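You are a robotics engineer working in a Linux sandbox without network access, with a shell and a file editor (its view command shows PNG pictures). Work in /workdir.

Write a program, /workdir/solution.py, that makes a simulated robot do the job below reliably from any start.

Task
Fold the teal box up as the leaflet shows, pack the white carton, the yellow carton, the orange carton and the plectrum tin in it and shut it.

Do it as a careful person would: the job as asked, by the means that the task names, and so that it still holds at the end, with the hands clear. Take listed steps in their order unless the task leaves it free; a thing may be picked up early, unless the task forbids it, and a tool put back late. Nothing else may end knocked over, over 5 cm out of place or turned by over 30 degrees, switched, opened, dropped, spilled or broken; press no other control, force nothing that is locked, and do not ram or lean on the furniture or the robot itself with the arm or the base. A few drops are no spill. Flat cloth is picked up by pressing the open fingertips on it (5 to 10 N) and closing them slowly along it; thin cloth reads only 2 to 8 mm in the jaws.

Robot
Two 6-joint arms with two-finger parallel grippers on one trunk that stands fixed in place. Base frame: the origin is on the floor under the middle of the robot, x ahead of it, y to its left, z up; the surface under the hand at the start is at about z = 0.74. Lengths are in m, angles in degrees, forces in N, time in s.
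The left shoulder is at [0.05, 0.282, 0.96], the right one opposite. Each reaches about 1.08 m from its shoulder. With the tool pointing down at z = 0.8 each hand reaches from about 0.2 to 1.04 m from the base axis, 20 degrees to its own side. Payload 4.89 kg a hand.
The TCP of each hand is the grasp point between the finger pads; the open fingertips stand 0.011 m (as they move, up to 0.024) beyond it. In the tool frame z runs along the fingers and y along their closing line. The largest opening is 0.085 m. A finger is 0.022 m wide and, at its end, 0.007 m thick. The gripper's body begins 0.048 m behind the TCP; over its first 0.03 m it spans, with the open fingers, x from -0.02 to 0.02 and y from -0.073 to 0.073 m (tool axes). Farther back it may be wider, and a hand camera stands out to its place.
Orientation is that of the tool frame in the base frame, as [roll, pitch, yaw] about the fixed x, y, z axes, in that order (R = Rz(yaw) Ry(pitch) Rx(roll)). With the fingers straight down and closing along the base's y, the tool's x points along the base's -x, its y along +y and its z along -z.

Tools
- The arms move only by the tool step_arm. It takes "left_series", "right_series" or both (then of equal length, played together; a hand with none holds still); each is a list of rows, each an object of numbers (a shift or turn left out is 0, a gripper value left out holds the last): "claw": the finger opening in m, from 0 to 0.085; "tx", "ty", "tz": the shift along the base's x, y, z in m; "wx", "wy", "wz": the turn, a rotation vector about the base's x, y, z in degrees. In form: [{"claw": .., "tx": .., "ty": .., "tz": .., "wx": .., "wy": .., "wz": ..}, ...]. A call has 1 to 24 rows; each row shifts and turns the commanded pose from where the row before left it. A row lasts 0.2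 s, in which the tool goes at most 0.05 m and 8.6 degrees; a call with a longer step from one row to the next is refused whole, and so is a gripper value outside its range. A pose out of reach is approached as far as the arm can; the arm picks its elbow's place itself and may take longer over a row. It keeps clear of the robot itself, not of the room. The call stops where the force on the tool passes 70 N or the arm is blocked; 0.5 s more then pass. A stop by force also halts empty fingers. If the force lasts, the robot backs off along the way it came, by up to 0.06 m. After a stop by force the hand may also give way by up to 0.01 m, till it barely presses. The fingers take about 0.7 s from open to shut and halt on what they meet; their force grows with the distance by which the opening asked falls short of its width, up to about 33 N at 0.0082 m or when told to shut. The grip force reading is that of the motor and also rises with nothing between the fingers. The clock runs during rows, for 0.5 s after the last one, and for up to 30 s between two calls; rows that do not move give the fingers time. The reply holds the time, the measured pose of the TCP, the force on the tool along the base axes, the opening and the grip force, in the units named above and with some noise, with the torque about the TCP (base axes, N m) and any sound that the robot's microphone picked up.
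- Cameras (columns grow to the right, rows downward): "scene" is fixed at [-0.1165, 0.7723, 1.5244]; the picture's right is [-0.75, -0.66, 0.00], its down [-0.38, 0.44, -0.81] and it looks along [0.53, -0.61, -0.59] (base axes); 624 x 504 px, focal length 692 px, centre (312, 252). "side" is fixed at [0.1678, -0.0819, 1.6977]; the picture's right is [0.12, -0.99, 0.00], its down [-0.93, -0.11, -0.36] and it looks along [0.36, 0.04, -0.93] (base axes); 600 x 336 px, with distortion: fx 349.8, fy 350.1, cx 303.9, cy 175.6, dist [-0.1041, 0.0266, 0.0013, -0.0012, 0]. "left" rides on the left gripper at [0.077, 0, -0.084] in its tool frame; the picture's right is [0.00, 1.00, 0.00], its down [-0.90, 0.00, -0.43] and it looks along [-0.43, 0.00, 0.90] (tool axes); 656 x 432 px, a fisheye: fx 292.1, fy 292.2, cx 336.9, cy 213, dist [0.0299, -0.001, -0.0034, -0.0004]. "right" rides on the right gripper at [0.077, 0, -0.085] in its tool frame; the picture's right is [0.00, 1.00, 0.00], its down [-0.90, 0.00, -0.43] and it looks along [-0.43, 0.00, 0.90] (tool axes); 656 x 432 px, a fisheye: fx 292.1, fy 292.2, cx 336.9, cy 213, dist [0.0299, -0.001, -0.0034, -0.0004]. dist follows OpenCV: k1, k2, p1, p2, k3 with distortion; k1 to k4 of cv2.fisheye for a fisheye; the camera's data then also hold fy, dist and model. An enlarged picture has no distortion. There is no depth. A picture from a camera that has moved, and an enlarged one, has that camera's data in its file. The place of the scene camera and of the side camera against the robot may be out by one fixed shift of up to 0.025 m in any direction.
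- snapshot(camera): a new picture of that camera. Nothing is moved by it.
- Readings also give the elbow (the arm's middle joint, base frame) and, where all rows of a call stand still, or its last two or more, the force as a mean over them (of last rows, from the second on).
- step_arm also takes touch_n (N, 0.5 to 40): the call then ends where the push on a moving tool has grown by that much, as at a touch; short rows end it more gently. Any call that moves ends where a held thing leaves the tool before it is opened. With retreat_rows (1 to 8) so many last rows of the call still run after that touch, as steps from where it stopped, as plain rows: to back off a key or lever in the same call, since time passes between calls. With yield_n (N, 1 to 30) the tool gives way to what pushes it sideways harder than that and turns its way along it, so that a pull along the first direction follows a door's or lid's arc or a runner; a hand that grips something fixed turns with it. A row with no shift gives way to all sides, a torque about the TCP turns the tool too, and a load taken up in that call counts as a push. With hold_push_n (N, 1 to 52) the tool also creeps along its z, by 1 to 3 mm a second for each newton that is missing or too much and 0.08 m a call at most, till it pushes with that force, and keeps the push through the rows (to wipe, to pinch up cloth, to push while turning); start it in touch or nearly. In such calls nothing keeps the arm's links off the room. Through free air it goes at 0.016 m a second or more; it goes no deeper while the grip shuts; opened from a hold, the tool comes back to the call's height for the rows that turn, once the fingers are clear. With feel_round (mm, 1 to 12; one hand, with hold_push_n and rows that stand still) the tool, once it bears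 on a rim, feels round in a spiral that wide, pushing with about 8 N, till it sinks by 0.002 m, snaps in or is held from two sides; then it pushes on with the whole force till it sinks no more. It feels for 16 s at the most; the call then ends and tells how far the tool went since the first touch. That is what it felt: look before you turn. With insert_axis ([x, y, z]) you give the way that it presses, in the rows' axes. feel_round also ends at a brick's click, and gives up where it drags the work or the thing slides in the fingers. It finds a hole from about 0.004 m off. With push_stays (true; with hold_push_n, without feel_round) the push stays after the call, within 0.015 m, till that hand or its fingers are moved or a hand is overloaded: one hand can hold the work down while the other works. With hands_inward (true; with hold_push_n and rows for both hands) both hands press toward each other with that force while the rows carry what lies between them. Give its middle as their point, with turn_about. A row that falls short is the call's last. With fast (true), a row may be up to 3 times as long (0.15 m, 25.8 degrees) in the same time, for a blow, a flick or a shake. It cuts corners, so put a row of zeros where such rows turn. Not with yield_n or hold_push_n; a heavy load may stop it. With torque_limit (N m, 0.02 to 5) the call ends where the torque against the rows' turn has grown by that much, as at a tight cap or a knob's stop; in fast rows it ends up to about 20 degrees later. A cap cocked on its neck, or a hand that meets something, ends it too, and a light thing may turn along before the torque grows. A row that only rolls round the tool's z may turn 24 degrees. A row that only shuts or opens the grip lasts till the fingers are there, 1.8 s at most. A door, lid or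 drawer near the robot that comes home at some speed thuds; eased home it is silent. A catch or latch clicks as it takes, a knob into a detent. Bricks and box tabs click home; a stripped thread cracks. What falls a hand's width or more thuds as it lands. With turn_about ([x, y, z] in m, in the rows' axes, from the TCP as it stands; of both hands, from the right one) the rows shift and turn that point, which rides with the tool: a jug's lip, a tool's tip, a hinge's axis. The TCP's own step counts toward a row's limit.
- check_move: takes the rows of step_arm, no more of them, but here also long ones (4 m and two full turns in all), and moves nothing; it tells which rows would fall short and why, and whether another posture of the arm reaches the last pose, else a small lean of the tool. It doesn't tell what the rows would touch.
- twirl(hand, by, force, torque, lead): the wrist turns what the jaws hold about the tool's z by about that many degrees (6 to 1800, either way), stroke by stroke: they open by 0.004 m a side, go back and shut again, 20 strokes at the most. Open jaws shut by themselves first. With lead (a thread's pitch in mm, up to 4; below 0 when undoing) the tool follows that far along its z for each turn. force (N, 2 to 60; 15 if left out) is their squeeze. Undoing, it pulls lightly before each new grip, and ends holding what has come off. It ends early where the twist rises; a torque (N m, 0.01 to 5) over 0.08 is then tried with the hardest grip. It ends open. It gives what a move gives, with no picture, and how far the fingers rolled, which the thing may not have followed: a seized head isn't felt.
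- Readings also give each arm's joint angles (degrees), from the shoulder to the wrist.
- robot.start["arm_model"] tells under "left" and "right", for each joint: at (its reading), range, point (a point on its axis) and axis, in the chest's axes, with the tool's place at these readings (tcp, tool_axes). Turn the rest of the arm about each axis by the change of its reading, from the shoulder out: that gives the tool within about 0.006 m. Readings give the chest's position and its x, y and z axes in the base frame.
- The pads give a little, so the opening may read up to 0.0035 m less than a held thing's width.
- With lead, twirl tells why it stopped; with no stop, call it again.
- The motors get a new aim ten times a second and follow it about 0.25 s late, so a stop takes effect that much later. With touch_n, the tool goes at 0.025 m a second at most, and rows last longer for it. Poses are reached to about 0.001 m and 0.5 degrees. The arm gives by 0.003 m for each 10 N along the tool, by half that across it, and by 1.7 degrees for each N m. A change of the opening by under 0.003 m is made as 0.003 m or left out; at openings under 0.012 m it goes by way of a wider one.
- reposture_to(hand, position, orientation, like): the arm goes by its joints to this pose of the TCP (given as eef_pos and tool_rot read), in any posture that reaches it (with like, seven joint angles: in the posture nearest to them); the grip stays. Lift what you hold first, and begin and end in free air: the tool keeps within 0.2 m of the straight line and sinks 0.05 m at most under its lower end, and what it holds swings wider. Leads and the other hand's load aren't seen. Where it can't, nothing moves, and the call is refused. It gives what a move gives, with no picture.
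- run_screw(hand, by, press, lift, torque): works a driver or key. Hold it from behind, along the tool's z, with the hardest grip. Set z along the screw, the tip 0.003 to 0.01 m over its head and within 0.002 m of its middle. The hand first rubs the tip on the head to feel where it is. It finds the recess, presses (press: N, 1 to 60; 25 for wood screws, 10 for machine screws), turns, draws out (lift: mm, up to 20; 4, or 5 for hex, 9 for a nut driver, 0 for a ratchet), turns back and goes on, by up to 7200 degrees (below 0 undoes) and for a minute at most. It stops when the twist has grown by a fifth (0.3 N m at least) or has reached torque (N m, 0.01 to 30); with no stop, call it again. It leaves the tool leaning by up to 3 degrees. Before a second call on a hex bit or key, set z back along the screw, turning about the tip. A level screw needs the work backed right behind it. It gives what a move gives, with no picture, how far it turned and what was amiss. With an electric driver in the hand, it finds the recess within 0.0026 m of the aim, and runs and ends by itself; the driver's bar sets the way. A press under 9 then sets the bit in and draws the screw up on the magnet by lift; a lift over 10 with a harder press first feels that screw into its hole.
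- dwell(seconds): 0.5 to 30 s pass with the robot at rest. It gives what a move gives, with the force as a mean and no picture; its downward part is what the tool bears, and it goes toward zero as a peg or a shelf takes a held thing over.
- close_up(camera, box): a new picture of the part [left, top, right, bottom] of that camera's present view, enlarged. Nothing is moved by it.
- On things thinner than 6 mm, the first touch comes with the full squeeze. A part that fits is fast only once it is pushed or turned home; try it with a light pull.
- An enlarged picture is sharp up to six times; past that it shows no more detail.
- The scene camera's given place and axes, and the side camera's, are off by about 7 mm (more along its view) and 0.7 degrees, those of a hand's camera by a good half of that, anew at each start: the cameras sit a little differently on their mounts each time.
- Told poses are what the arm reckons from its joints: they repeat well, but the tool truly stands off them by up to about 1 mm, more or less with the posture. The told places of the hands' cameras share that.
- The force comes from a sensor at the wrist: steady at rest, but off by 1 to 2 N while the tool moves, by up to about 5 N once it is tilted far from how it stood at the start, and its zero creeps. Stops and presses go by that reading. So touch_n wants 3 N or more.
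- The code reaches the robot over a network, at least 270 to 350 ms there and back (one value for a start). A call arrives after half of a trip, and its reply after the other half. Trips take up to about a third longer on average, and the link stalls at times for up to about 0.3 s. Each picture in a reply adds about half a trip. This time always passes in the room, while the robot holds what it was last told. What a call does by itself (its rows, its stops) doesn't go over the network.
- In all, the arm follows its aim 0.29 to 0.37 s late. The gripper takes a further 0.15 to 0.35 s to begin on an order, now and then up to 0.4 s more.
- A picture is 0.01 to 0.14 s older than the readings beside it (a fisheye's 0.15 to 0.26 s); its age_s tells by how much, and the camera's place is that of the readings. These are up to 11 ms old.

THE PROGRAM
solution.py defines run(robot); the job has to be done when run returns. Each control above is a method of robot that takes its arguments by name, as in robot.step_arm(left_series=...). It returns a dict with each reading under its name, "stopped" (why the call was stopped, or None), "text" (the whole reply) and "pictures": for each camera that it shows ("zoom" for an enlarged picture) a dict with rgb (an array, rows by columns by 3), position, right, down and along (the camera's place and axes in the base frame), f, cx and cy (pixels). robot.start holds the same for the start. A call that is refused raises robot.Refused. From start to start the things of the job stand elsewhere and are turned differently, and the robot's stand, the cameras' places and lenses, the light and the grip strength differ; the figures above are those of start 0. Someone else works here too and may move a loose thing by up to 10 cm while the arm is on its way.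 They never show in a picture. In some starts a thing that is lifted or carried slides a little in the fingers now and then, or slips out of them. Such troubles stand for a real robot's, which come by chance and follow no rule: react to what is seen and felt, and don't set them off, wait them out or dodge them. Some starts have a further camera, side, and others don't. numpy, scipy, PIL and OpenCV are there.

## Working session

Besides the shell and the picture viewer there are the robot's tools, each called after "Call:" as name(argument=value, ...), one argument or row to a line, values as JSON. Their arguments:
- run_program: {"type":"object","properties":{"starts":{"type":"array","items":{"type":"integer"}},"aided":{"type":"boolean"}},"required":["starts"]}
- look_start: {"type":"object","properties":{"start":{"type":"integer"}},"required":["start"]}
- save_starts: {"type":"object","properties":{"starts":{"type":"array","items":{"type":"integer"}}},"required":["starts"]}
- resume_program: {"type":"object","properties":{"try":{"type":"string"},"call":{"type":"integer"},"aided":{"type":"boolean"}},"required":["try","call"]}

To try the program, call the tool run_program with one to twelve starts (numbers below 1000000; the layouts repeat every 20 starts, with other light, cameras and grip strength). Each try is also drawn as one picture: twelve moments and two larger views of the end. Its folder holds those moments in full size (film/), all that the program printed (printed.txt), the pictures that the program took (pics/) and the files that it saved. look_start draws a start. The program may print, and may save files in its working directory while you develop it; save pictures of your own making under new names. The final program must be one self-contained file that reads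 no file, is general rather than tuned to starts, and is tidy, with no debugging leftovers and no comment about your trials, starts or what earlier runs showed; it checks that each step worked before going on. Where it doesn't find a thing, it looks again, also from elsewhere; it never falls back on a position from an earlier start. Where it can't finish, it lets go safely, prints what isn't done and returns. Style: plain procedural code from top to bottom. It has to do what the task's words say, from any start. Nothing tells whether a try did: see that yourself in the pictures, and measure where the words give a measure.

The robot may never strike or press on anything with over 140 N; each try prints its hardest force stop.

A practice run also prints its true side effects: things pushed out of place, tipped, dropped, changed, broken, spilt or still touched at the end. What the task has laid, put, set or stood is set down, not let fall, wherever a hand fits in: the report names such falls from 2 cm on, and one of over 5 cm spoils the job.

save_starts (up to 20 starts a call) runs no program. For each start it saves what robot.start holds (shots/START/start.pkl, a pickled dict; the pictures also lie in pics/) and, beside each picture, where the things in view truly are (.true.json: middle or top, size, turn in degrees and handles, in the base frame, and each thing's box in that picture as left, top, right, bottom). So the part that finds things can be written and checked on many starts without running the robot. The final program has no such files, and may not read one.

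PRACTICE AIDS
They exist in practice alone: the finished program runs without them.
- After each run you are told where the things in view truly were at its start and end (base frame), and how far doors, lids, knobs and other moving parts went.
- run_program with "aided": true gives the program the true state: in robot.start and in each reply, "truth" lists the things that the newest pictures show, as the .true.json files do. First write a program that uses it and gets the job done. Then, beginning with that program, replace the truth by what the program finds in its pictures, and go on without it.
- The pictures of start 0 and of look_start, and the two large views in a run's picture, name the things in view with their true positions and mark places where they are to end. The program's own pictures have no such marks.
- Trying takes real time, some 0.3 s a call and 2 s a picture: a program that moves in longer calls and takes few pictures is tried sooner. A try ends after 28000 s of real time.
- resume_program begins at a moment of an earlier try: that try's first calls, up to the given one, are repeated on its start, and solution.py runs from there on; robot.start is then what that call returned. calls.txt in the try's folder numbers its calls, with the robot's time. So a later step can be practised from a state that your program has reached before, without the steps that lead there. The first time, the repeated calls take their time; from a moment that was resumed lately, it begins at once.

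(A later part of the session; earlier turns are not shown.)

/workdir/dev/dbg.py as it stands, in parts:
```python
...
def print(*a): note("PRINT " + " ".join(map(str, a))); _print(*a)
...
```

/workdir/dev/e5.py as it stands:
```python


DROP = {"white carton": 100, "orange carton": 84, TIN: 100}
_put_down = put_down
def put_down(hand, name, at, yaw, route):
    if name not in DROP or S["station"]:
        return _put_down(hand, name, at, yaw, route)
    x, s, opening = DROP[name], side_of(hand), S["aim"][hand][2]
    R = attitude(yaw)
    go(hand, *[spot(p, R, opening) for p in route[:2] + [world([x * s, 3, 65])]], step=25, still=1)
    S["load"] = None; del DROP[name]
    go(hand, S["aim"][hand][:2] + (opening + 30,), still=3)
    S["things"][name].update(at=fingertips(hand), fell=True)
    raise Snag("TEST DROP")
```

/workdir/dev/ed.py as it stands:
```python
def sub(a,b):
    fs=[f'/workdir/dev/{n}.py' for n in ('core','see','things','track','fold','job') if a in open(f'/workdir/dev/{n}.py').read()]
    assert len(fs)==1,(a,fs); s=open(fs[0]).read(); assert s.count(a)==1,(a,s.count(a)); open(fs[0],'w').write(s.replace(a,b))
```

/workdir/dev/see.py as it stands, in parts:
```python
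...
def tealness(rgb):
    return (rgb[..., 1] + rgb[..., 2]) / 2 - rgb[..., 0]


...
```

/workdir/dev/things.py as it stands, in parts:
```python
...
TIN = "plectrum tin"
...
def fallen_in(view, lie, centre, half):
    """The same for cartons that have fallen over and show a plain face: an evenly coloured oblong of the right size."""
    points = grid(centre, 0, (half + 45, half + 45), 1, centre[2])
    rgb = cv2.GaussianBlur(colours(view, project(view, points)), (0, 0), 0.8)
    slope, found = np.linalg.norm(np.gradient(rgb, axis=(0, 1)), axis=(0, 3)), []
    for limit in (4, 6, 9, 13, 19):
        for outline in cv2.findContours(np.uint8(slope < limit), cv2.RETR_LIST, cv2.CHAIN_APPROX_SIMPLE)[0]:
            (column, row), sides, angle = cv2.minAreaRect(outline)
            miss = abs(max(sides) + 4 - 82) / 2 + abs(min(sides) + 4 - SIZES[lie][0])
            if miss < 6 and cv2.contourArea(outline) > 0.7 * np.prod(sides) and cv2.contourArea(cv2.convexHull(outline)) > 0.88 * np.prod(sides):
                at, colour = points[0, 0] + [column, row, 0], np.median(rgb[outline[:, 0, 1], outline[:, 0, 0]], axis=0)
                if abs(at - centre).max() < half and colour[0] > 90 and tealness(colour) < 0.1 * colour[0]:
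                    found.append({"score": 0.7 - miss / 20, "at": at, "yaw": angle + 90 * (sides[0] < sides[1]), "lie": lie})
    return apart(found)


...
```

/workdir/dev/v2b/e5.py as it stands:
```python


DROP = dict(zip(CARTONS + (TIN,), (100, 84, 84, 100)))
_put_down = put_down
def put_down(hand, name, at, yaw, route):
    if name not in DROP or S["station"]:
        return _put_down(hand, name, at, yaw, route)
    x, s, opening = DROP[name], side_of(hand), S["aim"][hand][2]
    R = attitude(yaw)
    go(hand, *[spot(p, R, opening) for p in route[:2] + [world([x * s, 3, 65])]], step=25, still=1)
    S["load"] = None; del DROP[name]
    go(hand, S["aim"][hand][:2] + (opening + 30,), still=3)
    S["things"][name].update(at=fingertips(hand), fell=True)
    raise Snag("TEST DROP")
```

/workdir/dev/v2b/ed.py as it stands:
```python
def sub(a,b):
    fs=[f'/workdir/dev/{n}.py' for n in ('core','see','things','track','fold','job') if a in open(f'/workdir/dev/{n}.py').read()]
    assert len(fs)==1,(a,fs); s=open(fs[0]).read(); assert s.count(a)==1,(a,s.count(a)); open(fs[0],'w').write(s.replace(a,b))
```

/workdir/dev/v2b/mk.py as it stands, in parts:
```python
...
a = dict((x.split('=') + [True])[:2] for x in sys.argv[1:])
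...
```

```bash
cd /workdir; python3 - <<'E'
exec(open('dev/ed.py').read())
sub('colour[0] > 90 and tealness(colour) < 0.1','colour[0] > 125 and tealness(colour) < 0.1')
sub('"score": 0.7 - miss / 20','"score": 0.9 - miss / 25')
s=open('dev/e5.py').read()
import re
s=re.sub(r'DROP = .*','DROP = {"yellow carton": 84, "orange carton": 84, TIN: 84}',s)
open('dev/e5.py','w').write(s)
E
python3 dev/mk.py exp=e5 from=076_start58:15
```

```text
076_start58 call 236 t 569.9 ['236 570.3 s snapshot']
```

Call:
resume_program(
  try="076_start58",
  call=236,
  aided=true,
)

```text
start 58: the program ran to its end; ended at 1120 s after 256 calls; force stops 0; side effects: plectrum tin was let fall 4 cm into its place; picture: runs/078_start58/film.png
truly, at the start (base frame, m): teal box middle [0.41, -0.011, 0.741], turned -66.0 degrees; white carton middle [0.386, 0.19, 0.75], turned 88.0 degrees; teal box inside top [0.412, -0.01, 0.743], turned -66.0 degrees; yellow carton middle [0.556, 0.218, 0.75], turned 155.0 degrees; orange carton middle [0.548, -0.316, 0.75], turned 107.0 degrees; plectrum tin middle [0.444, -0.282, 0.748], turned -13.0 degrees; teal box left lid wing middle [0.516, 0.149, 0.741], turned to 0.0 degrees (shut 90.0, open 0.0); teal box lid middle [0.555, 0.053, 0.741], turned to -0.0 degrees (shut 90.0, open 0.0); teal box right back ear middle [0.53, -0.082, 0.741], turned to 0.0 degrees (shut 90.0, open 0.0); teal box lid flap middle [0.621, 0.082, 0.741], turned to 0.0 degrees (shut 90.0, open 0.0); teal box left back ear middle [0.438, 0.126, 0.741], turned to 0.0 degrees (shut 90.0, open 0.0); teal box right side middle [0.456, -0.115, 0.741], turned to 0.0 degrees (shut 90.0, open 0.0); teal box back wall middle [0.485, 0.022,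 0.741], turned to -0.0 degrees (shut 90.0, open 0.0); teal box right lid wing middle [0.599, -0.041, 0.741], turned to 0.0 degrees (shut 90.0, open 0.0); teal box left side middle [0.364, 0.094, 0.741], turned to 0.0 degrees (shut 90.0, open 0.0); teal box right front ear middle [0.379, -0.149, 0.741], turned to -0.0 degrees (shut 90.0, open 0.0)
truly, at the end (base frame, m): teal box middle [0.486, -0.029, 0.741], turned -90.0 degrees; white carton middle [0.484, -0.002, 0.753], turned 180.0 degrees; teal box inside top [0.488, -0.029, 0.743], turned -90.0 degrees; yellow carton middle [0.486, 0.025, 0.759], turned -179.0 degrees; orange carton middle [0.486, -0.034, 0.753], turned 180.0 degrees; plectrum tin middle [0.489, -0.106, 0.767], turned 0.0 degrees; teal box left side middle [0.486, 0.062, 0.764], turned to 90.2 degrees (shut 90.0, open 0.0); teal box right side middle [0.486, -0.121, 0.764], turned to 90.1 degrees (shut 90.0, open 0.0); teal box left lid wing middle [0.61, 0.057, 0.822], turned to 92.3 degrees (shut 90.0, open 0.0); teal box right lid wing middle [0.61, -0.115, 0.822], turned to 91.9 degrees (shut 90.0, open 0.0); teal box left back ear middle [0.543, 0.037, 0.764], turned to 86.3 degrees (shut 90.0, open 0.0); teal box right back ear middle [0.544, -0.095, 0.764], turned to 86.2 degrees (shut 90.0, open 0.0); teal box wall top middle [0.43, -0.029, 0.787], turned to 81.5 degrees (shut 90.0, open 0.0); teal box inner wall middle [0.434, -0.029, 0.765], turned to 97.5 degrees (shut 90.0, open 0.0); teal box front wall middle [0.427, -0.029, 0.764], turned to 89.4 degrees (shut 90.0, open 0.0); teal box lid middle [0.619, -0.029, 0.808], turned to 0.0 degrees (shut 90.0, open 0.0)
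truly, parts that move: teal box left lid wing turns from 90 (shut) to 0 (open) degrees: 0 at the start, 0 to 92.3 on the way, 92.3 at the end; teal box lid turns from 90 (shut) to 0 (open) degrees: -0 at the start, -0 to -0 on the way, 0 at the end; teal box right back ear turns from 90 (shut) to 0 (open) degrees: 0 at the start, 0 to 86.3 on the way, 86.2 at the end; teal box lid flap turns from 90 (shut) to 0 (open) degrees: 0 at the start, 0 to 56.6 on the way, 56.6 at the end; teal box left back ear turns from 90 (shut) to 0 (open) degrees: 0 at the start, 0 to 86.4 on the way, 86.3 at the end; teal box right side turns from 90 (shut) to 0 (open) degrees: 0 at the start, 0 to 90.2 on the way, 90.1 at the end; teal box back wall turns from 90 (shut) to 0 (open) degrees: -0 at the start, -0 to 41.9 on the way, 41.9 at the end; teal box right lid wing turns from 90 (shut) to 0 (open) degrees: 0 at the start, 0 to 91.9 on the way, 91.9 at the end
Trying again to pack the yellow carton: TEST DROP
Trying again to pack the yellow carton: there was no room for the fingers beside it
Trying again to pack the orange carton: TEST DROP
Trying again to pack the orange carton: there was no room for the fingers beside it
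Trying again to pack the plectrum tin: TEST DROP
Trying again to pack the plectrum tin: the plectrum tin is not in sight
Trying again to pack the plectrum tin: the plectrum tin is not in sight
Trying again to pack the plectrum tin: the plectrum tin is not in sight
Trying again to pack the plectrum tin: the plectrum tin is not in sight
Trying again to pack the plectrum tin: the plectrum tin is not in sight
Trying again to pack the plectrum tin: the plectrum tin is not in sight
Trying again to pack the plectrum tin: the plectrum tin is not in sight
The job is not done: could not pack the plectrum tin. That step and all after it are left.
```

```bash
cd /workdir; grep "==\|PRINT\|THING\|make_room\|<end" runs/078_start58/log.txt | cut -c1-150 | sed 's/ STOP stopped in row \([0-9]*\).*/ TOUCH/'
```

```text
== 16 slide the box away from the robot
== 17 pack the white carton
#248 THING sight_thing white carton local [-219.4  -98.1   20. ] yaw 88 moved 2.8 err [-0.5 -2.   0.2] 0 tilt 0
#254 THING sight_held white carton local [-6.1  3.7 77.2] yaw -178 score 1.54 off [ 1.   0.5 12. ] err [2.7 0.5 0.4] 1 tilt 0
#260 THING sight_thing white carton local [-6.   1.5 23. ] yaw 0 moved 1.7 err [1.6 0.3 0.2] 1 tilt 0
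== 18 pack the yellow carton
#265 THING sight_thing yellow carton local [-247.3   73.7   20. ] yaw 156 moved 1.4 err [ 1.3 -0.4  0.2] 1 tilt 0
PRINT Trying again to pack the yellow carton: TEST DROP
#283 THING sight_thing yellow carton local [-70.8   4.   35. ] yaw 5 moved 1.5 err [2.5 0.6 0.2] 1 tilt 90
#285 t=682.4 make_room<pick_up l [-69.1   3.8  70.1] err [-1.3 -0.3  0.2] F [ 0.2 -0.3 -0.1] o 19.6 
#288 t=690.8 make_room<pick_up l [-69.    3.   35.1] err [0. 0. 0.] F [-0.1 -0.4  1. ] o 19.6 | hold [ 2.6  0.5 26. ] TOUCH
#289 t=695.5 make_room<pick_up l [-30.    7.2  37.6] err [1.1 1.3 2.5] F [ 0.1 -1.   6.9] o 19.6 | hold [ 2.5  0.5 24.6] 
PRINT Trying again to pack the yellow carton: there was no room for the fingers beside it
#301 THING sight_thing yellow carton local [-53.9   5.4  35. ] yaw 3 moved 1.6 err [2.1 0.7 0.2] 0 tilt 90
#312 THING sight_thing yellow carton local [-56.   3.  35.] yaw 180 moved 1.2 err [1.7 0.8 0.2] 0 tilt 90
== 19 pack the orange carton
#318 THING sight_thing orange carton local [286.6  65.8  20. ] yaw 108 moved 1.8 err [ 1.8 -0.5  0.2] 1 tilt 0
PRINT Trying again to pack the orange carton: TEST DROP
#336 THING sight_thing orange carton local [71.   2.1 35. ] yaw 177 moved 0.9 err [0.8 0.3 0.2] 0 tilt 90
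#338 t=804.8 make_room<pick_up r [69.1  1.4 70.2] err [ 1.1 -0.9  0.2] F [ 0.2  0.3 -0.3] o 20.3 
#341 t=813.3 make_room<pick_up r [69.3  1.1 34.6] err [0. 0. 0.] F [0.3 0.2 0.1] o 20.3 | hold [-1.1 -0.  25.5] TOUCH
#342 t=818.0 make_room<pick_up r [31.3  2.7 32.1] err [-0.1 -0.2 -2.5] F [ 0.5  0.3 -0.1] o 20.3 | hold [-1.  -0.  25.5] 
PRINT Trying again to pack the orange carton: there was no room for the fingers beside it
#354 THING sight_thing orange carton local [45.3  4.3 23. ] yaw 177 moved 1.2 err [1.6 0.8 0.2] 0 tilt 180
#365 THING sight_thing orange carton local [42.  2. 23.] yaw 180 moved 1.5 err [1.3 0.1 0.2] 0 tilt 180
== 20 push the cartons together
#373 THING sight_thing orange carton local [ 5.  0. 23.] yaw 180 moved 3.0 err [-0.4 -0.8  0.2] 0 tilt 180
== 21 pack the plectrum tin
#378 THING sight_thing plectrum tin local [251.  -39.2  16. ] yaw 0 moved 1.8 err [1.  1.5 0.2] 13 tilt 0
PRINT Trying again to pack the plectrum tin: TEST DROP
PRINT Trying again to pack the plectrum tin: the plectrum tin is not in sight
PRINT Trying again to pack the plectrum tin: the plectrum tin is not in sight
PRINT Trying again to pack the plectrum tin: the plectrum tin is not in sight
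PRINT Trying again to pack the plectrum tin: the plectrum tin is not in sight
PRINT Trying again to pack the plectrum tin: the plectrum tin is not in sight
PRINT Trying again to pack the plectrum tin: the plectrum tin is not in sight
PRINT Trying again to pack the plectrum tin: the plectrum tin is not in sight
PRINT The job is not done: could not pack the plectrum tin. That step and all after it are left.
#492 <end> x=486.0 y=-29.0 yaw=-90.0 LS=90.2 RS=90.1 LW=92.3 RW=91.9 RFE=89.6 LBE=86.3 RBE=86.2 ledge=81.5 inner=97.5 front=89.4
```

```bash
cd /workdir; python3 dev/mk.py final; mkdir -p dev/v3; cp dev/*.py dev/v3/; cp solution.py dev/v3/final_v3.py; wc -l solution.py; grep -n "open(\|pickle\|truth\|DBG\|TEST\|note(" solution.py; python3 - <<'E'
import ast
t=ast.parse(open('/workdir/solution.py').read())
defs={n.name for n in t.body if isinstance(n,(ast.FunctionDef,ast.ClassDef))}|{x.id for n in t.body if isinstance(n,ast.Assign) for x in n.targets if isinstance(x,ast.Name)}
used={n.id for n in ast.walk(t) if isinstance(n,ast.Name) and isinstance(n.ctx,ast.Load)}
print('unused',defs-used)
for f in ast.walk(t):
    if isinstance(f,ast.FunctionDef):
        st={n.id for n in ast.walk(f) if isinstance(n,ast.Name) and isinstance(n.ctx,ast.Store)}|{a.arg for a in f.args.args}
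        ld={n.id for n in ast.walk(f) if isinstance(n,ast.Name) and isinstance(n.ctx,ast.Load)}
        if st-ld-{'_'}: print(f.name,st-ld)
E
```

```text
1317 solution.py
unused {'run'}
```

Call:
run_program(
  starts=[80,81,82,83,84,85,86,87,88,89],
)

```text
start 80: the program ran to its end; ended at 880 s after 371 calls; force stops 0; side effects: none; picture: runs/079_start80/film.png
truly, at the start (base frame, m): teal box middle [0.498, 0.055, 0.742], turned -99.0 degrees; white carton middle [0.418, 0.225, 0.75], turned 33.0 degrees; teal box inside top [0.5, 0.055, 0.743], turned -99.0 degrees; yellow carton middle [0.521, 0.242, 0.75], turned -2.0 degrees; orange carton middle [0.574, -0.253, 0.75], turned 80.0 degrees; plectrum tin middle [0.453, -0.338, 0.748], turned 120.0 degrees; teal box left back ear middle [0.596, 0.155, 0.742], turned to 0.0 degrees (shut 90.0, open 0.0); teal box left side middle [0.516, 0.168, 0.742], turned to -0.0 degrees (shut 90.0, open 0.0); teal box left lid wing middle [0.673, 0.132, 0.742], turned to 0.0 degrees (shut 90.0, open 0.0); teal box left front ear middle [0.433, 0.181, 0.742], turned to -0.0 degrees (shut 90.0, open 0.0); teal box back wall middle [0.579, 0.043, 0.742], turned to 0.0 degrees (shut 90.0, open 0.0); teal box lid middle [0.654, 0.03, 0.742], turned to 0.0 degrees (shut 90.0, open 0.0); teal box front wall middle [0.417, 0.068, 0.742], turned to -0.0 degrees (shut 90.0, open 0.0); teal box wall top middle [0.392, 0.072, 0.742], turned to 0.0 degrees (shut 90.0, open 0.0); teal box lid flap middle [0.726, 0.019, 0.741], turned to 0.0 degrees (shut 90.0, open 0.0); teal box inner wall middle [0.367, 0.076, 0.742], turned to 0.0 degrees (shut 90.0, open 0.0)
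truly, at the end (base frame, m): teal box middle [0.497, 0.002, 0.741], turned -91.0 degrees; white carton middle [0.497, 0.027, 0.753], turned -2.0 degrees; teal box inside top [0.499, 0.001, 0.743], turned -91.0 degrees; yellow carton middle [0.499, 0.059, 0.753], turned -2.0 degrees; orange carton middle [0.499, -0.005, 0.753], turned -2.0 degrees; plectrum tin middle [0.497, -0.049, 0.751], turned -151.0 degrees; teal box right lid wing middle [0.5, -0.086, 0.769], turned to 89.2 degrees (shut 90.0, open 0.0); teal box right side middle [0.495, -0.09, 0.764], turned to 89.8 degrees (shut 90.0, open 0.0); teal box left side middle [0.499, 0.093, 0.764], turned to 90.7 degrees (shut 90.0, open 0.0); teal box left lid wing middle [0.504, 0.088, 0.769], turned to 91.0 degrees (shut 90.0, open 0.0); teal box left front ear middle [0.443, 0.065, 0.764], turned to 89.6 degrees (shut 90.0, open 0.0); teal box right front ear middle [0.44, -0.06, 0.764], turned to 89.6 degrees (shut 90.0, open 0.0); teal box right back ear middle [0.551, -0.066, 0.764], turned to 89.4 degrees (shut 90.0, open 0.0); teal box left back ear middle [0.555, 0.066, 0.764], turned to 89.4 degrees (shut 90.0, open 0.0); teal box lid middle [0.504, 0.001, 0.785], turned to 93.8 degrees (shut 90.0, open 0.0); teal box wall top middle [0.441, 0.003, 0.787], turned to 80.7 degrees (shut 90.0, open 0.0)
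truly, parts that move: teal box left back ear turns from 90 (shut) to 0 (open) degrees: 0 at the start, -77.5 to 149.2 on the way, 89.4 at the end; teal box left side turns from 90 (shut) to 0 (open) degrees: -0 at the start, -0 to 160.5 on the way, 90.7 at the end; teal box left lid wing turns from 90 (shut) to 0 (open) degrees: 0 at the start, 0 to 165.9 on the way, 91 at the end; teal box left front ear turns from 90 (shut) to 0 (open) degrees: -0 at the start, -77.5 to 152.5 on the way, 89.6 at the end; teal box back wall turns from 90 (shut) to 0 (open) degrees: 0 at the start, 0 to 87.2 on the way, 87.2 at the end; teal box lid turns from 90 (shut) to 0 (open) degrees: 0 at the start, 0 to 93.8 on the way, 93.8 at the end; teal box front wall turns from 90 (shut) to 0 (open) degrees: -0 at the start, -0.1 to 90.7 on the way, 89.4 at the end; teal box wall top turns from 90 (shut) to 0 (open) degrees: 0 at the start, 0 to 97.8 on the way, 80.7 at the end
Trying again to move the white carton aside: it slipped out of the fingers
Trying again to pack the yellow carton: it slipped out of the fingers
The box is folded, packed and shut.

start 81: the program ran to its end; ended at 873 s after 369 calls; force stops 0; side effects: none; picture: runs/079_start81/film.png
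truly, at the start (base frame, m): teal box middle [0.612, -0.07, 0.741], turned -99.0 degrees; white carton middle [0.511, 0.273, 0.75], turned 40.0 degrees; teal box inside top [0.614, -0.071, 0.743], turned -99.0 degrees; yellow carton middle [0.632, 0.3, 0.75], turned 38.0 degrees; orange carton middle [0.655, -0.317, 0.75], turned -125.0 degrees; plectrum tin middle [0.522, -0.313, 0.748], turned -169.0 degrees; teal box left side middle [0.629, 0.042, 0.741], turned to 0.0 degrees (shut 90.0, open 0.0); teal box right back ear middle [0.676, -0.195, 0.741], turned to 0.0 degrees (shut 90.0, open 0.0); teal box left back ear middle [0.71, 0.03, 0.741], turned to 0.0 degrees (shut 90.0, open 0.0); teal box right side middle [0.595, -0.183, 0.741], turned to 0.0 degrees (shut 90.0, open 0.0); teal box right lid wing middle [0.756, -0.197, 0.741], turned to 0.0 degrees (shut 90.0, open 0.0); teal box left front ear middle [0.546, 0.055, 0.741], turned to -0.0 degrees (shut 90.0, open 0.0); teal box left lid wing middle [0.787, 0.008, 0.741], turned to 0.0 degrees (shut 90.0, open 0.0); teal box right front ear middle [0.512, -0.171, 0.741], turned to -0.0 degrees (shut 90.0, open 0.0); teal box back wall middle [0.693, -0.083, 0.741], turned to -0.0 degrees (shut 90.0, open 0.0); teal box lid middle [0.769, -0.094, 0.741], turned to -0.0 degrees (shut 90.0, open 0.0)
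truly, at the end (base frame, m): teal box middle [0.497, 0.005, 0.741], turned -91.0 degrees; white carton middle [0.496, 0.032, 0.753], turned -2.0 degrees; teal box inside top [0.498, 0.005, 0.743], turned -91.0 degrees; yellow carton middle [0.499, 0.064, 0.753], turned -2.0 degrees; orange carton middle [0.498, 0.0, 0.753], turned 178.0 degrees; plectrum tin middle [0.498, -0.047, 0.751], turned -28.0 degrees; teal box right lid wing middle [0.499, -0.082, 0.769], turned to 89.3 degrees (shut 90.0, open 0.0); teal box right side middle [0.495, -0.086, 0.764], turned to 90.4 degrees (shut 90.0, open 0.0); teal box left side middle [0.499, 0.096, 0.764], turned to 90.0 degrees (shut 90.0, open 0.0); teal box left lid wing middle [0.504, 0.092, 0.769], turned to 89.2 degrees (shut 90.0, open 0.0); teal box left front ear middle [0.442, 0.069, 0.764], turned to 89.6 degrees (shut 90.0, open 0.0); teal box right front ear middle [0.439, -0.057, 0.764], turned to 89.6 degrees (shut 90.0, open 0.0); teal box right back ear middle [0.551, -0.062, 0.764], turned to 89.4 degrees (shut 90.0, open 0.0); teal box left back ear middle [0.554, 0.07, 0.764], turned to 89.4 degrees (shut 90.0, open 0.0); teal box lid middle [0.504, 0.005, 0.785], turned to 94.0 degrees (shut 90.0, open 0.0); teal box wall top middle [0.441, 0.006, 0.787], turned to 80.2 degrees (shut 90.0, open 0.0)
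truly, parts that move: teal box left side turns from 90 (shut) to 0 (open) degrees: 0 at the start, 0 to 159.9 on the way, 90 at the end; teal box right back ear turns from 90 (shut) to 0 (open) degrees: 0 at the start, -76.9 to 149.3 on the way, 89.4 at the end; teal box left back ear turns from 90 (shut) to 0 (open) degrees: 0 at the start, -75.7 to 149 on the way, 89.4 at the end; teal box right side turns from 90 (shut) to 0 (open) degrees: 0 at the start, 0 to 160.3 on the way, 90.4 at the end; teal box right lid wing turns from 90 (shut) to 0 (open) degrees: 0 at the start, 0 to 164.2 on the way, 89.3 at the end; teal box left front ear turns from 90 (shut) to 0 (open) degrees: -0 at the start, -75.8 to 153.1 on the way, 89.6 at the end; teal box left lid wing turns from 90 (shut) to 0 (open) degrees: 0 at the start, 0 to 164.8 on the way, 89.2 at the end; teal box right front ear turns from 90 (shut) to 0 (open) degrees: -0 at the start, -76.9 to 153 on the way, 89.6 at the end
Trying again to pack the plectrum tin: it slipped out of the fingers
Trying again to pack the plectrum tin: it slipped out of the fingers
The box is folded, packed and shut.

start 82: the program ran to its end; ended at 845 s after 339 calls; force stops 0; side effects: none; picture: runs/079_start82/film.png
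truly, at the start (base frame, m): teal box middle [0.463, -0.009, 0.741], turned -108.0 degrees; white carton middle [0.465, 0.221, 0.75], turned -117.0 degrees; teal box inside top [0.464, -0.009, 0.743], turned -108.0 degrees; yellow carton middle [0.582, 0.244, 0.75], turned -96.0 degrees; orange carton middle [0.524, -0.244, 0.75], turned 113.0 degrees; plectrum tin middle [0.417, -0.265, 0.748], turned -151.0 degrees; teal box right lid wing middle [0.585, -0.156, 0.741], turned to 0.0 degrees (shut 90.0, open 0.0); teal box lid flap middle [0.682, -0.078, 0.741], turned to 0.0 degrees (shut 90.0, open 0.0); teal box right back ear middle [0.506, -0.142, 0.741], turned to 0.0 degrees (shut 90.0, open 0.0); teal box lid middle [0.614, -0.057, 0.741], turned to -0.0 degrees (shut 90.0, open 0.0); box folding leaflet middle [0.872, -0.015, 0.873], turned -82.0 degrees; teal box left back ear middle [0.574, 0.075, 0.741], turned to 0.0 degrees (shut 90.0, open 0.0); teal box left side middle [0.497, 0.1, 0.741], turned to 0.0 degrees (shut 90.0, open 0.0); teal box back wall middle [0.541, -0.033, 0.741], turned to -0.0 degrees (shut 90.0, open 0.0); teal box left lid wing middle [0.647, 0.041, 0.741], turned to 0.0 degrees (shut 90.0, open 0.0); teal box right side middle [0.428, -0.118, 0.741], turned to 0.0 degrees (shut 90.0, open 0.0)
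truly, at the end (base frame, m): teal box middle [0.497, 0.0, 0.741], turned -90.0 degrees; white carton middle [0.5, 0.027, 0.753], turned 179.0 degrees; teal box inside top [0.499, 0.0, 0.743], turned -90.0 degrees; yellow carton middle [0.498, 0.059, 0.753], turned 179.0 degrees; orange carton middle [0.504, -0.005, 0.753], turned 179.0 degrees; plectrum tin middle [0.499, -0.05, 0.751], turned -61.0 degrees; teal box right side middle [0.497, -0.091, 0.764], turned to 89.6 degrees (shut 90.0, open 0.0); teal box right lid wing middle [0.501, -0.086, 0.769], turned to 91.0 degrees (shut 90.0, open 0.0); teal box left side middle [0.497, 0.092, 0.764], turned to 90.2 degrees (shut 90.0, open 0.0); teal box left lid wing middle [0.502, 0.087, 0.769], turned to 90.5 degrees (shut 90.0, open 0.0); teal box right front ear middle [0.441, -0.062, 0.764], turned to 89.6 degrees (shut 90.0, open 0.0); teal box left front ear middle [0.441, 0.064, 0.764], turned to 89.6 degrees (shut 90.0, open 0.0); teal box right back ear middle [0.553, -0.066, 0.764], turned to 89.4 degrees (shut 90.0, open 0.0); teal box left back ear middle [0.553, 0.066, 0.764], turned to 89.4 degrees (shut 90.0, open 0.0); teal box lid middle [0.504, 0.0, 0.785], turned to 93.8 degrees (shut 90.0, open 0.0); teal box wall top middle [0.441, 0.001, 0.787], turned to 81.7 degrees (shut 90.0, open 0.0)
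truly, parts that move: teal box right lid wing turns from 90 (shut) to 0 (open) degrees: 0 at the start, 0 to 166.7 on the way, 91 at the end; teal box lid flap turns from 90 (shut) to 0 (open) degrees: 0 at the start, 0 to 101.6 on the way, 85.8 at the end; teal box right back ear turns from 90 (shut) to 0 (open) degrees: 0 at the start, -77.6 to 149.1 on the way, 89.4 at the end; teal box lid turns from 90 (shut) to 0 (open) degrees: -0 at the start, -0 to 93.8 on the way, 93.8 at the end; teal box left back ear turns from 90 (shut) to 0 (open) degrees: 0 at the start, -77.3 to 149.4 on the way, 89.4 at the end; teal box left side turns from 90 (shut) to 0 (open) degrees: 0 at the start, 0 to 160.4 on the way, 90.2 at the end; teal box back wall turns from 90 (shut) to 0 (open) degrees: -0 at the start, -0.1 to 87.2 on the way, 87.2 at the end; teal box left lid wing turns from 90 (shut) to 0 (open) degrees: 0 at the start, 0 to 166 on the way, 90.5 at the end
The box is folded, packed and shut.

start 83: the program ran to its end; ended at 803 s after 334 calls; force stops 0; side effects: none; picture: runs/079_start83/film.png
truly, at the start (base frame, m): teal box middle [0.603, 0.083, 0.741], turned -94.0 degrees; white carton middle [0.519, 0.364, 0.75], turned -87.0 degrees; teal box inside top [0.605, 0.083, 0.743], turned -94.0 degrees; yellow carton middle [0.656, 0.376, 0.75], turned 119.0 degrees; orange carton middle [0.687, -0.219, 0.75], turned 174.0 degrees; plectrum tin middle [0.506, -0.174, 0.748], turned 116.0 degrees; teal box left side middle [0.612, 0.197, 0.741], turned to 0.0 degrees (shut 90.0, open 0.0); teal box left back ear middle [0.692, 0.191, 0.741], turned to 0.0 degrees (shut 90.0, open 0.0); teal box left front ear middle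 [0.527, 0.203, 0.741], turned to -0.0 degrees (shut 90.0, open 0.0); teal box left lid wing middle [0.771, 0.174, 0.741], turned to 0.0 degrees (shut 90.0, open 0.0); teal box back wall middle [0.685, 0.077, 0.741], turned to -0.0 degrees (shut 90.0, open 0.0); teal box right back ear middle [0.675, -0.036, 0.741], turned to 0.0 degrees (shut 90.0, open 0.0); teal box right lid wing middle [0.756, -0.032, 0.741], turned to 0.0 degrees (shut 90.0, open 0.0); teal box front wall middle [0.521, 0.089, 0.741], turned to -0.0 degrees (shut 90.0, open 0.0); teal box right side middle [0.594, -0.031, 0.741], turned to 0.0 degrees (shut 90.0, open 0.0); teal box lid middle [0.761, 0.071, 0.741], turned to -0.0 degrees (shut 90.0, open 0.0)
truly, at the end (base frame, m): teal box middle [0.498, 0.031, 0.741], turned -91.0 degrees; white carton middle [0.502, 0.058, 0.753], turned -2.0 degrees; teal box inside top [0.499, 0.031, 0.743], turned -91.0 degrees; yellow carton middle [0.501, 0.09, 0.753], turned 178.0 degrees; orange carton middle [0.5, 0.026, 0.753], turned 178.0 degrees; plectrum tin middle [0.498, -0.022, 0.751], turned -156.0 degrees; teal box right side middle [0.497, -0.061, 0.764], turned to 89.5 degrees (shut 90.0, open 0.0); teal box right lid wing middle [0.501, -0.056, 0.769], turned to 90.9 degrees (shut 90.0, open 0.0); teal box left side middle [0.499, 0.122, 0.764], turned to 90.6 degrees (shut 90.0, open 0.0); teal box left lid wing middle [0.504, 0.118, 0.769], turned to 89.6 degrees (shut 90.0, open 0.0); teal box right front ear middle [0.441, -0.032, 0.764], turned to 89.6 degrees (shut 90.0, open 0.0); teal box left front ear middle [0.443, 0.094, 0.764], turned to 89.6 degrees (shut 90.0, open 0.0); teal box right back ear middle [0.553, -0.036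, 0.764], turned to 89.4 degrees (shut 90.0, open 0.0); teal box left back ear middle [0.554, 0.096, 0.764], turned to 89.4 degrees (shut 90.0, open 0.0); teal box lid middle [0.505, 0.031, 0.785], turned to 94.1 degrees (shut 90.0, open 0.0); teal box wall top middle [0.442, 0.031, 0.787], turned to 81.6 degrees (shut 90.0, open 0.0)
truly, parts that move: teal box left side turns from 90 (shut) to 0 (open) degrees: 0 at the start, 0 to 160 on the way, 90.6 at the end; teal box left back ear turns from 90 (shut) to 0 (open) degrees: 0 at the start, -76.1 to 149.4 on the way, 89.4 at the end; teal box left front ear turns from 90 (shut) to 0 (open) degrees: -0 at the start, -76.1 to 152.8 on the way, 89.6 at the end; teal box left lid wing turns from 90 (shut) to 0 (open) degrees: 0 at the start, 0 to 163.9 on the way, 89.6 at the end; teal box back wall turns from 90 (shut) to 0 (open) degrees: -0 at the start, -0.1 to 87.3 on the way, 87.3 at the end; teal box right back ear turns from 90 (shut) to 0 (open) degrees: 0 at the start, -76.7 to 149.5 on the way, 89.4 at the end; teal box right lid wing turns from 90 (shut) to 0 (open) degrees: 0 at the start, 0 to 166.6 on the way, 90.9 at the end; teal box front wall turns from 90 (shut) to 0 (open) degrees: -0 at the start, -0.1 to 90.7 on the way, 89.4 at the end
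The box is folded, packed and shut.

start 84: the program ran to its end; ended at 841 s after 344 calls; force stops 0; side effects: none; picture: runs/079_start84/film.png
truly, at the start (base frame, m): teal box middle [0.502, 0.059, 0.741], turned -105.0 degrees; white carton middle [0.444, 0.294, 0.75], turned 86.0 degrees; teal box inside top [0.504, 0.058, 0.743], turned -105.0 degrees; yellow carton middle [0.547, 0.328, 0.75], turned 168.0 degrees; orange carton middle [0.523, -0.235, 0.75], turned 42.0 degrees; plectrum tin middle [0.432, -0.23, 0.748], turned 75.0 degrees; teal box left back ear middle [0.611, 0.147, 0.741], turned to 0.0 degrees (shut 90.0, open 0.0); teal box left side middle [0.533, 0.169, 0.741], turned to 0.0 degrees (shut 90.0, open 0.0); teal box left lid wing middle [0.685, 0.116, 0.741], turned to 0.0 degrees (shut 90.0, open 0.0); teal box left front ear middle [0.452, 0.191, 0.741], turned to -0.0 degrees (shut 90.0, open 0.0); teal box right lid wing middle [0.63, -0.084, 0.741], turned to 0.0 degrees (shut 90.0, open 0.0); teal box back wall middle [0.581, 0.037, 0.741], turned to -0.0 degrees (shut 90.0, open 0.0); box folding leaflet middle [0.917, 0.088, 0.873], turned -107.0 degrees; teal box lid middle [0.655, 0.017, 0.741], turned to -0.0 degrees (shut 90.0, open 0.0); teal box right back ear middle [0.55, -0.073, 0.741], turned to 0.0 degrees (shut 90.0, open 0.0); teal box front wall middle [0.424, 0.08, 0.741], turned to -0.0 degrees (shut 90.0, open 0.0)
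truly, at the end (base frame, m): teal box middle [0.501, 0.0, 0.741], turned -90.0 degrees; white carton middle [0.503, 0.028, 0.753], turned 180.0 degrees; teal box inside top [0.503, 0.0, 0.743], turned -90.0 degrees; yellow carton middle [0.502, 0.06, 0.753], turned 180.0 degrees; orange carton middle [0.5, -0.004, 0.753], turned 0.0 degrees; plectrum tin middle [0.501, -0.05, 0.751], turned 167.0 degrees; teal box right side middle [0.501, -0.091, 0.764], turned to 89.9 degrees (shut 90.0, open 0.0); teal box right lid wing middle [0.506, -0.086, 0.768], turned to 90.7 degrees (shut 90.0, open 0.0); teal box left side middle [0.501, 0.092, 0.764], turned to 90.0 degrees (shut 90.0, open 0.0); teal box left lid wing middle [0.506, 0.088, 0.768], turned to 88.8 degrees (shut 90.0, open 0.0); teal box right front ear middle [0.445, -0.063, 0.764], turned to 89.6 degrees (shut 90.0, open 0.0); teal box left front ear middle [0.445, 0.063, 0.764], turned to 89.6 degrees (shut 90.0, open 0.0); teal box right back ear middle [0.557, -0.066, 0.764], turned to 89.4 degrees (shut 90.0, open 0.0); teal box left back ear middle [0.557, 0.067, 0.764], turned to 89.4 degrees (shut 90.0, open 0.0); teal box wall top middle [0.445, 0.0, 0.788], turned to 74.0 degrees (shut 90.0, open 0.0); teal box lid middle [0.508, 0.0, 0.785], turned to 94.4 degrees (shut 90.0, open 0.0)
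truly, parts that move: teal box left back ear turns from 90 (shut) to 0 (open) degrees: 0 at the start, -75.9 to 148.4 on the way, 89.4 at the end; teal box left side turns from 90 (shut) to 0 (open) degrees: 0 at the start, 0 to 160 on the way, 90 at the end; teal box left lid wing turns from 90 (shut) to 0 (open) degrees: 0 at the start, 0 to 162.8 on the way, 88.8 at the end; teal box left front ear turns from 90 (shut) to 0 (open) degrees: -0 at the start, -76 to 152.6 on the way, 89.6 at the end; teal box right lid wing turns from 90 (shut) to 0 (open) degrees: 0 at the start, 0 to 166.7 on the way, 90.7 at the end; teal box back wall turns from 90 (shut) to 0 (open) degrees: -0 at the start, -0.4 to 88.6 on the way, 87.3 at the end; teal box lid turns from 90 (shut) to 0 (open) degrees: -0 at the start, -0.1 to 94.4 on the way, 94.4 at the end; teal box right back ear turns from 90 (shut) to 0 (open) degrees: 0 at the start, -76.6 to 147.8 on the way, 89.4 at the end
The box is folded, packed and shut.

start 85: the program ran to its end; ended at 887 s after 368 calls; force stops 0; side effects: none; picture: runs/079_start85/film.png
truly, at the start (base frame, m): teal box middle [0.49, 0.043, 0.741], turned 97.0 degrees; white carton middle [0.367, 0.375, 0.75], turned -44.0 degrees; teal box inside top [0.488, 0.043, 0.743], turned 97.0 degrees; yellow carton middle [0.475, 0.318, 0.75], turned -32.0 degrees; orange carton middle [0.476, -0.152, 0.75], turned -92.0 degrees; plectrum tin middle [0.379, -0.2, 0.748], turned -135.0 degrees; teal box left side middle [0.505, -0.071, 0.741], turned to 0.0 degrees (shut 90.0, open 0.0); teal box left front ear middle [0.588, -0.06, 0.741], turned to -0.0 degrees (shut 90.0, open 0.0); teal box left back ear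 middle [0.424, -0.081, 0.741], turned to 0.0 degrees (shut 90.0, open 0.0); teal box front wall middle [0.571, 0.053, 0.741], turned to -0.0 degrees (shut 90.0, open 0.0); teal box right front ear middle [0.559, 0.167, 0.741], turned to -0.0 degrees (shut 90.0, open 0.0); teal box wall top middle [0.597, 0.057, 0.741], turned to -0.0 degrees (shut 90.0, open 0.0); teal box inner wall middle [0.622, 0.06, 0.741], turned to -0.0 degrees (shut 90.0, open 0.0); teal box back wall middle [0.409, 0.032, 0.741], turned to -0.0 degrees (shut 90.0, open 0.0); teal box left lid wing middle [0.344, -0.081, 0.741], turned to 0.0 degrees (shut 90.0, open 0.0); box folding leaflet middle [0.847, 0.067, 0.873], turned -94.0 degrees
truly, at the end (base frame, m): teal box middle [0.497, 0.019, 0.741], turned -91.0 degrees; white carton middle [0.497, 0.046, 0.753], turned -1.0 degrees; teal box inside top [0.498, 0.019, 0.743], turned -91.0 degrees; yellow carton middle [0.501, 0.078, 0.753], turned -1.0 degrees; orange carton middle [0.498, 0.014, 0.753], turned -1.0 degrees; plectrum tin middle [0.497, -0.032, 0.751], turned -46.0 degrees; teal box right side middle [0.495, -0.072, 0.764], turned to 90.2 degrees (shut 90.0, open 0.0); teal box right lid wing middle [0.5, -0.068, 0.769], turned to 90.4 degrees (shut 90.0, open 0.0); teal box left side middle [0.498, 0.111, 0.764], turned to 90.1 degrees (shut 90.0, open 0.0); teal box left lid wing middle [0.503, 0.106, 0.769], turned to 90.5 degrees (shut 90.0, open 0.0); teal box right front ear middle [0.44, -0.043, 0.764], turned to 89.6 degrees (shut 90.0, open 0.0); teal box left front ear middle [0.441, 0.083, 0.764], turned to 89.6 degrees (shut 90.0, open 0.0); teal box right back ear middle [0.552, -0.047, 0.764], turned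 to 89.4 degrees (shut 90.0, open 0.0); teal box left back ear middle [0.553, 0.084, 0.764], turned to 89.4 degrees (shut 90.0, open 0.0); teal box lid middle [0.504, 0.019, 0.785], turned to 94.0 degrees (shut 90.0, open 0.0); teal box wall top middle [0.441, 0.02, 0.787], turned to 83.4 degrees (shut 90.0, open 0.0)
truly, parts that move: teal box left side turns from 90 (shut) to 0 (open) degrees: 0 at the start, 0 to 160.4 on the way, 90.1 at the end; teal box left front ear turns from 90 (shut) to 0 (open) degrees: -0 at the start, -77.3 to 152.7 on the way, 89.6 at the end; teal box left back ear turns from 90 (shut) to 0 (open) degrees: 0 at the start, -77.3 to 150 on the way, 89.4 at the end; teal box front wall turns from 90 (shut) to 0 (open) degrees: -0 at the start, -0.1 to 90.7 on the way, 89.4 at the end; teal box right front ear turns from 90 (shut) to 0 (open) degrees: -0 at the start, -77.7 to 152.9 on the way, 89.6 at the end; teal box wall top turns from 90 (shut) to 0 (open) degrees: -0 at the start, -0 to 98.5 on the way, 83.4 at the end; teal box inner wall turns from 90 (shut) to 0 (open) degrees: -0 at the start, -1 to 99.5 on the way, 95.7 at the end; teal box back wall turns from 90 (shut) to 0 (open) degrees: -0 at the start, -0 to 87.3 on the way, 87.3 at the end
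The box is folded, packed and shut.

start 86: the program ran to its end; ended at 770 s after 325 calls; force stops 0; side effects: none; picture: runs/079_start86/film.png
truly, at the start (base frame, m): teal box middle [0.529, 0.036, 0.741], turned -114.0 degrees; white carton middle [0.509, 0.276, 0.75], turned -61.0 degrees; teal box inside top [0.531, 0.036, 0.743], turned -114.0 degrees; yellow carton middle [0.621, 0.341, 0.75], turned -172.0 degrees; orange carton middle [0.644, -0.305, 0.75], turned 162.0 degrees; plectrum tin middle [0.523, -0.203, 0.748], turned 17.0 degrees; teal box left front ear middle [0.498, 0.175, 0.741], turned to -0.0 degrees (shut 90.0, open 0.0); teal box left side middle [0.575, 0.141, 0.741], turned to 0.0 degrees (shut 90.0, open 0.0); teal box front wall middle [0.454, 0.069, 0.741], turned to -0.0 degrees (shut 90.0, open 0.0); teal box wall top middle [0.43, 0.08, 0.741], turned to -0.0 degrees (shut 90.0, open 0.0); teal box left back ear middle [0.649, 0.108, 0.741], turned to 0.0 degrees (shut 90.0, open 0.0); teal box inner wall middle [0.407, 0.09, 0.741], turned to 0.0 degrees (shut 90.0, open 0.0); teal box back wall middle [0.604, 0.004, 0.741], turned to -0.0 degrees (shut 90.0, open 0.0); teal box left lid wing middle [0.718, 0.067, 0.741], turned to 0.0 degrees (shut 90.0, open 0.0); teal box right front ear middle [0.406, -0.034, 0.741], turned to -0.0 degrees (shut 90.0, open 0.0); teal box right lid wing middle [0.635, -0.123, 0.741], turned to 0.0 degrees (shut 90.0, open 0.0)
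truly, at the end (base frame, m): teal box middle [0.496, 0.002, 0.741], turned -91.0 degrees; white carton middle [0.498, 0.03, 0.753], turned -2.0 degrees; teal box inside top [0.498, 0.002, 0.743], turned -91.0 degrees; yellow carton middle [0.498, 0.062, 0.753], turned 178.0 degrees; orange carton middle [0.497, -0.002, 0.753], turned 178.0 degrees; plectrum tin middle [0.497, -0.048, 0.751], turned 105.0 degrees; teal box right lid wing middle [0.499, -0.085, 0.769], turned to 90.1 degrees (shut 90.0, open 0.0); teal box right side middle [0.495, -0.089, 0.764], turned to 90.3 degrees (shut 90.0, open 0.0); teal box left side middle [0.498, 0.094, 0.764], turned to 90.3 degrees (shut 90.0, open 0.0); teal box left lid wing middle [0.502, 0.089, 0.769], turned to 91.5 degrees (shut 90.0, open 0.0); teal box left front ear middle [0.441, 0.066, 0.764], turned to 89.6 degrees (shut 90.0, open 0.0); teal box right front ear middle [0.439, -0.059, 0.764], turned to 89.6 degrees (shut 90.0, open 0.0); teal box right back ear middle [0.551, -0.064, 0.764], turned to 89.4 degrees (shut 90.0, open 0.0); teal box left back ear middle [0.553, 0.067, 0.764], turned to 89.4 degrees (shut 90.0, open 0.0); teal box lid middle [0.503, 0.002, 0.785], turned to 93.8 degrees (shut 90.0, open 0.0); teal box wall top middle [0.44, 0.003, 0.787], turned to 82.1 degrees (shut 90.0, open 0.0)
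truly, parts that move: teal box left front ear turns from 90 (shut) to 0 (open) degrees: -0 at the start, -77.4 to 152.2 on the way, 89.6 at the end; teal box left side turns from 90 (shut) to 0 (open) degrees: 0 at the start, 0 to 160.4 on the way, 90.3 at the end; teal box front wall turns from 90 (shut) to 0 (open) degrees: -0 at the start, -0.1 to 90.6 on the way, 89.4 at the end; teal box wall top turns from 90 (shut) to 0 (open) degrees: -0 at the start, -0 to 98 on the way, 82.1 at the end; teal box left back ear turns from 90 (shut) to 0 (open) degrees: 0 at the start, -77.3 to 150 on the way, 89.4 at the end; teal box inner wall turns from 90 (shut) to 0 (open) degrees: 0 at the start, -0.3 to 109.2 on the way, 96.9 at the end; teal box back wall turns from 90 (shut) to 0 (open) degrees: -0 at the start, -0.1 to 88.3 on the way, 87.2 at the end; teal box left lid wing turns from 90 (shut) to 0 (open) degrees: 0 at the start, 0 to 167 on the way, 91.5 at the end
The box is folded, packed and shut.

start 87: the program ran to its end; ended at 788 s after 348 calls; force stops 0; side effects: none; picture: runs/079_start87/film.png
truly, at the start (base frame, m): teal box middle [0.499, -0.093, 0.742], turned 179.0 degrees; white carton middle [0.475, 0.219, 0.75], turned -84.0 degrees; teal box inside top [0.499, -0.095, 0.743], turned 179.0 degrees; yellow carton middle [0.599, 0.226, 0.75], turned 169.0 degrees; orange carton middle [0.632, -0.393, 0.75], turned -110.0 degrees; plectrum tin middle [0.544, -0.368, 0.748], turned -138.0 degrees; teal box left lid wing middle [0.598, -0.257, 0.742], turned to 0.0 degrees (shut 90.0, open 0.0); teal box left front ear middle [0.615, -0.012, 0.742], turned to -0.0 degrees (shut 90.0, open 0.0); teal box lid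 flap middle [0.493, -0.323, 0.741], turned to 0.0 degrees (shut 90.0, open 0.0); teal box lid middle [0.495, -0.251, 0.742], turned to -0.0 degrees (shut 90.0, open 0.0); teal box inner wall middle [0.502, 0.04, 0.742], turned to 0.0 degrees (shut 90.0, open 0.0); teal box wall top middle [0.502, 0.015, 0.742], turned to 0.0 degrees (shut 90.0, open 0.0); teal box left back ear middle [0.611, -0.177, 0.742], turned to 0.0 degrees (shut 90.0, open 0.0); teal box front wall middle [0.501, -0.011, 0.742], turned to -0.0 degrees (shut 90.0, open 0.0); teal box back wall middle [0.497, -0.175, 0.742], turned to 0.0 degrees (shut 90.0, open 0.0); teal box left side middle [0.613, -0.096, 0.742], turned to -0.0 degrees (shut 90.0, open 0.0)
truly, at the end (base frame, m): teal box middle [0.497, -0.04, 0.741], turned -91.0 degrees; white carton middle [0.5, -0.013, 0.753], turned -1.0 degrees; teal box inside top [0.499, -0.04, 0.743], turned -91.0 degrees; yellow carton middle [0.5, 0.019, 0.753], turned 179.0 degrees; orange carton middle [0.5, -0.045, 0.753], turned 179.0 degrees; plectrum tin middle [0.498, -0.092, 0.751], turned -50.0 degrees; teal box right lid wing middle [0.5, -0.128, 0.769], turned to 88.3 degrees (shut 90.0, open 0.0); teal box right side middle [0.495, -0.132, 0.764], turned to 89.3 degrees (shut 90.0, open 0.0); teal box left side middle [0.499, 0.051, 0.764], turned to 90.3 degrees (shut 90.0, open 0.0); teal box left lid wing middle [0.504, 0.046, 0.769], turned to 91.4 degrees (shut 90.0, open 0.0); teal box right front ear middle [0.44, -0.102, 0.764], turned to 89.6 degrees (shut 90.0, open 0.0); teal box left front ear middle [0.443, 0.024, 0.764], turned to 89.6 degrees (shut 90.0, open 0.0); teal box right back ear middle [0.552, -0.108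, 0.764], turned to 89.3 degrees (shut 90.0, open 0.0); teal box left back ear middle [0.554, 0.025, 0.764], turned to 89.4 degrees (shut 90.0, open 0.0); teal box lid middle [0.504, -0.04, 0.786], turned to 93.4 degrees (shut 90.0, open 0.0); teal box wall top middle [0.441, -0.039, 0.787], turned to 80.1 degrees (shut 90.0, open 0.0)
truly, parts that move: teal box left lid wing turns from 90 (shut) to 0 (open) degrees: 0 at the start, 0 to 167.9 on the way, 91.4 at the end; teal box left front ear turns from 90 (shut) to 0 (open) degrees: -0 at the start, -77.4 to 152.4 on the way, 89.6 at the end; teal box lid flap turns from 90 (shut) to 0 (open) degrees: 0 at the start, 0 to 101.8 on the way, 86.2 at the end; teal box lid turns from 90 (shut) to 0 (open) degrees: -0 at the start, -0 to 93.4 on the way, 93.4 at the end; teal box inner wall turns from 90 (shut) to 0 (open) degrees: 0 at the start, -0.3 to 109 on the way, 98.9 at the end; teal box wall top turns from 90 (shut) to 0 (open) degrees: 0 at the start, 0 to 97.4 on the way, 80.1 at the end; teal box left back ear turns from 90 (shut) to 0 (open) degrees: 0 at the start, -77.3 to 149.1 on the way, 89.4 at the end; teal box front wall turns from 90 (shut) to 0 (open) degrees: -0 at the start, -0.1 to 90.6 on the way, 89.4 at the end
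The box is folded, packed and shut.

start 88: the program ran to its end; ended at 774 s after 329 calls; force stops 0; side effects: none; picture: runs/079_start88/film.png
truly, at the start (base frame, m): teal box middle [0.53, 0.013, 0.741], turned -104.0 degrees; white carton middle [0.408, 0.192, 0.75], turned 57.0 degrees; teal box inside top [0.532, 0.012, 0.743], turned -104.0 degrees; yellow carton middle [0.551, 0.219, 0.75], turned -113.0 degrees; orange carton middle [0.584, -0.353, 0.75], turned -102.0 degrees; plectrum tin middle [0.42, -0.318, 0.748], turned -52.0 degrees; teal box left front ear middle [0.475, 0.143, 0.741], turned to -0.0 degrees (shut 90.0, open 0.0); teal box left side middle [0.557, 0.124, 0.741], turned to 0.0 degrees (shut 90.0, open 0.0); teal box left back ear middle [0.636, 0.105, 0.741], turned to 0.0 degrees (shut 90.0, open 0.0); teal box right lid wing middle [0.662, -0.125, 0.741], turned to 0.0 degrees (shut 90.0, open 0.0); teal box front wall middle [0.451, 0.032, 0.741], turned to -0.0 degrees (shut 90.0, open 0.0); teal box right back ear middle [0.582, -0.117, 0.741], turned to 0.0 degrees (shut 90.0, open 0.0); teal box wall top middle [0.425, 0.038, 0.741], turned to -0.0 degrees (shut 90.0, open 0.0); teal box inner wall middle [0.401, 0.044, 0.741], turned to 0.0 degrees (shut 90.0, open 0.0); teal box left lid wing middle [0.711, 0.076, 0.741], turned to 0.0 degrees (shut 90.0, open 0.0); teal box back wall middle [0.61, -0.006, 0.741], turned to -0.0 degrees (shut 90.0, open 0.0)
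truly, at the end (base frame, m): teal box middle [0.497, -0.027, 0.741], turned -92.0 degrees; white carton middle [0.495, 0.0, 0.753], turned -2.0 degrees; teal box inside top [0.498, -0.027, 0.743], turned -92.0 degrees; yellow carton middle [0.499, 0.032, 0.753], turned 178.0 degrees; orange carton middle [0.494, -0.032, 0.753], turned 178.0 degrees; plectrum tin middle [0.496, -0.079, 0.751], turned 36.0 degrees; teal box right lid wing middle [0.499, -0.114, 0.769], turned to 89.4 degrees (shut 90.0, open 0.0); teal box right side middle [0.494, -0.119, 0.764], turned to 89.8 degrees (shut 90.0, open 0.0); teal box left side middle [0.499, 0.065, 0.764], turned to 89.6 degrees (shut 90.0, open 0.0); teal box left lid wing middle [0.504, 0.06, 0.769], turned to 89.9 degrees (shut 90.0, open 0.0); teal box left front ear middle [0.442, 0.038, 0.764], turned to 89.6 degrees (shut 90.0, open 0.0); teal box right front ear middle [0.439, -0.088, 0.764], turned to 89.6 degrees (shut 90.0, open 0.0); teal box right back ear middle [0.55, -0.095, 0.764], turned to 89.4 degrees (shut 90.0, open 0.0); teal box left back ear middle [0.554, 0.037, 0.764], turned to 89.4 degrees (shut 90.0, open 0.0); teal box lid middle [0.504, -0.027, 0.786], turned to 93.5 degrees (shut 90.0, open 0.0); teal box wall top middle [0.441, -0.025, 0.787], turned to 78.8 degrees (shut 90.0, open 0.0)
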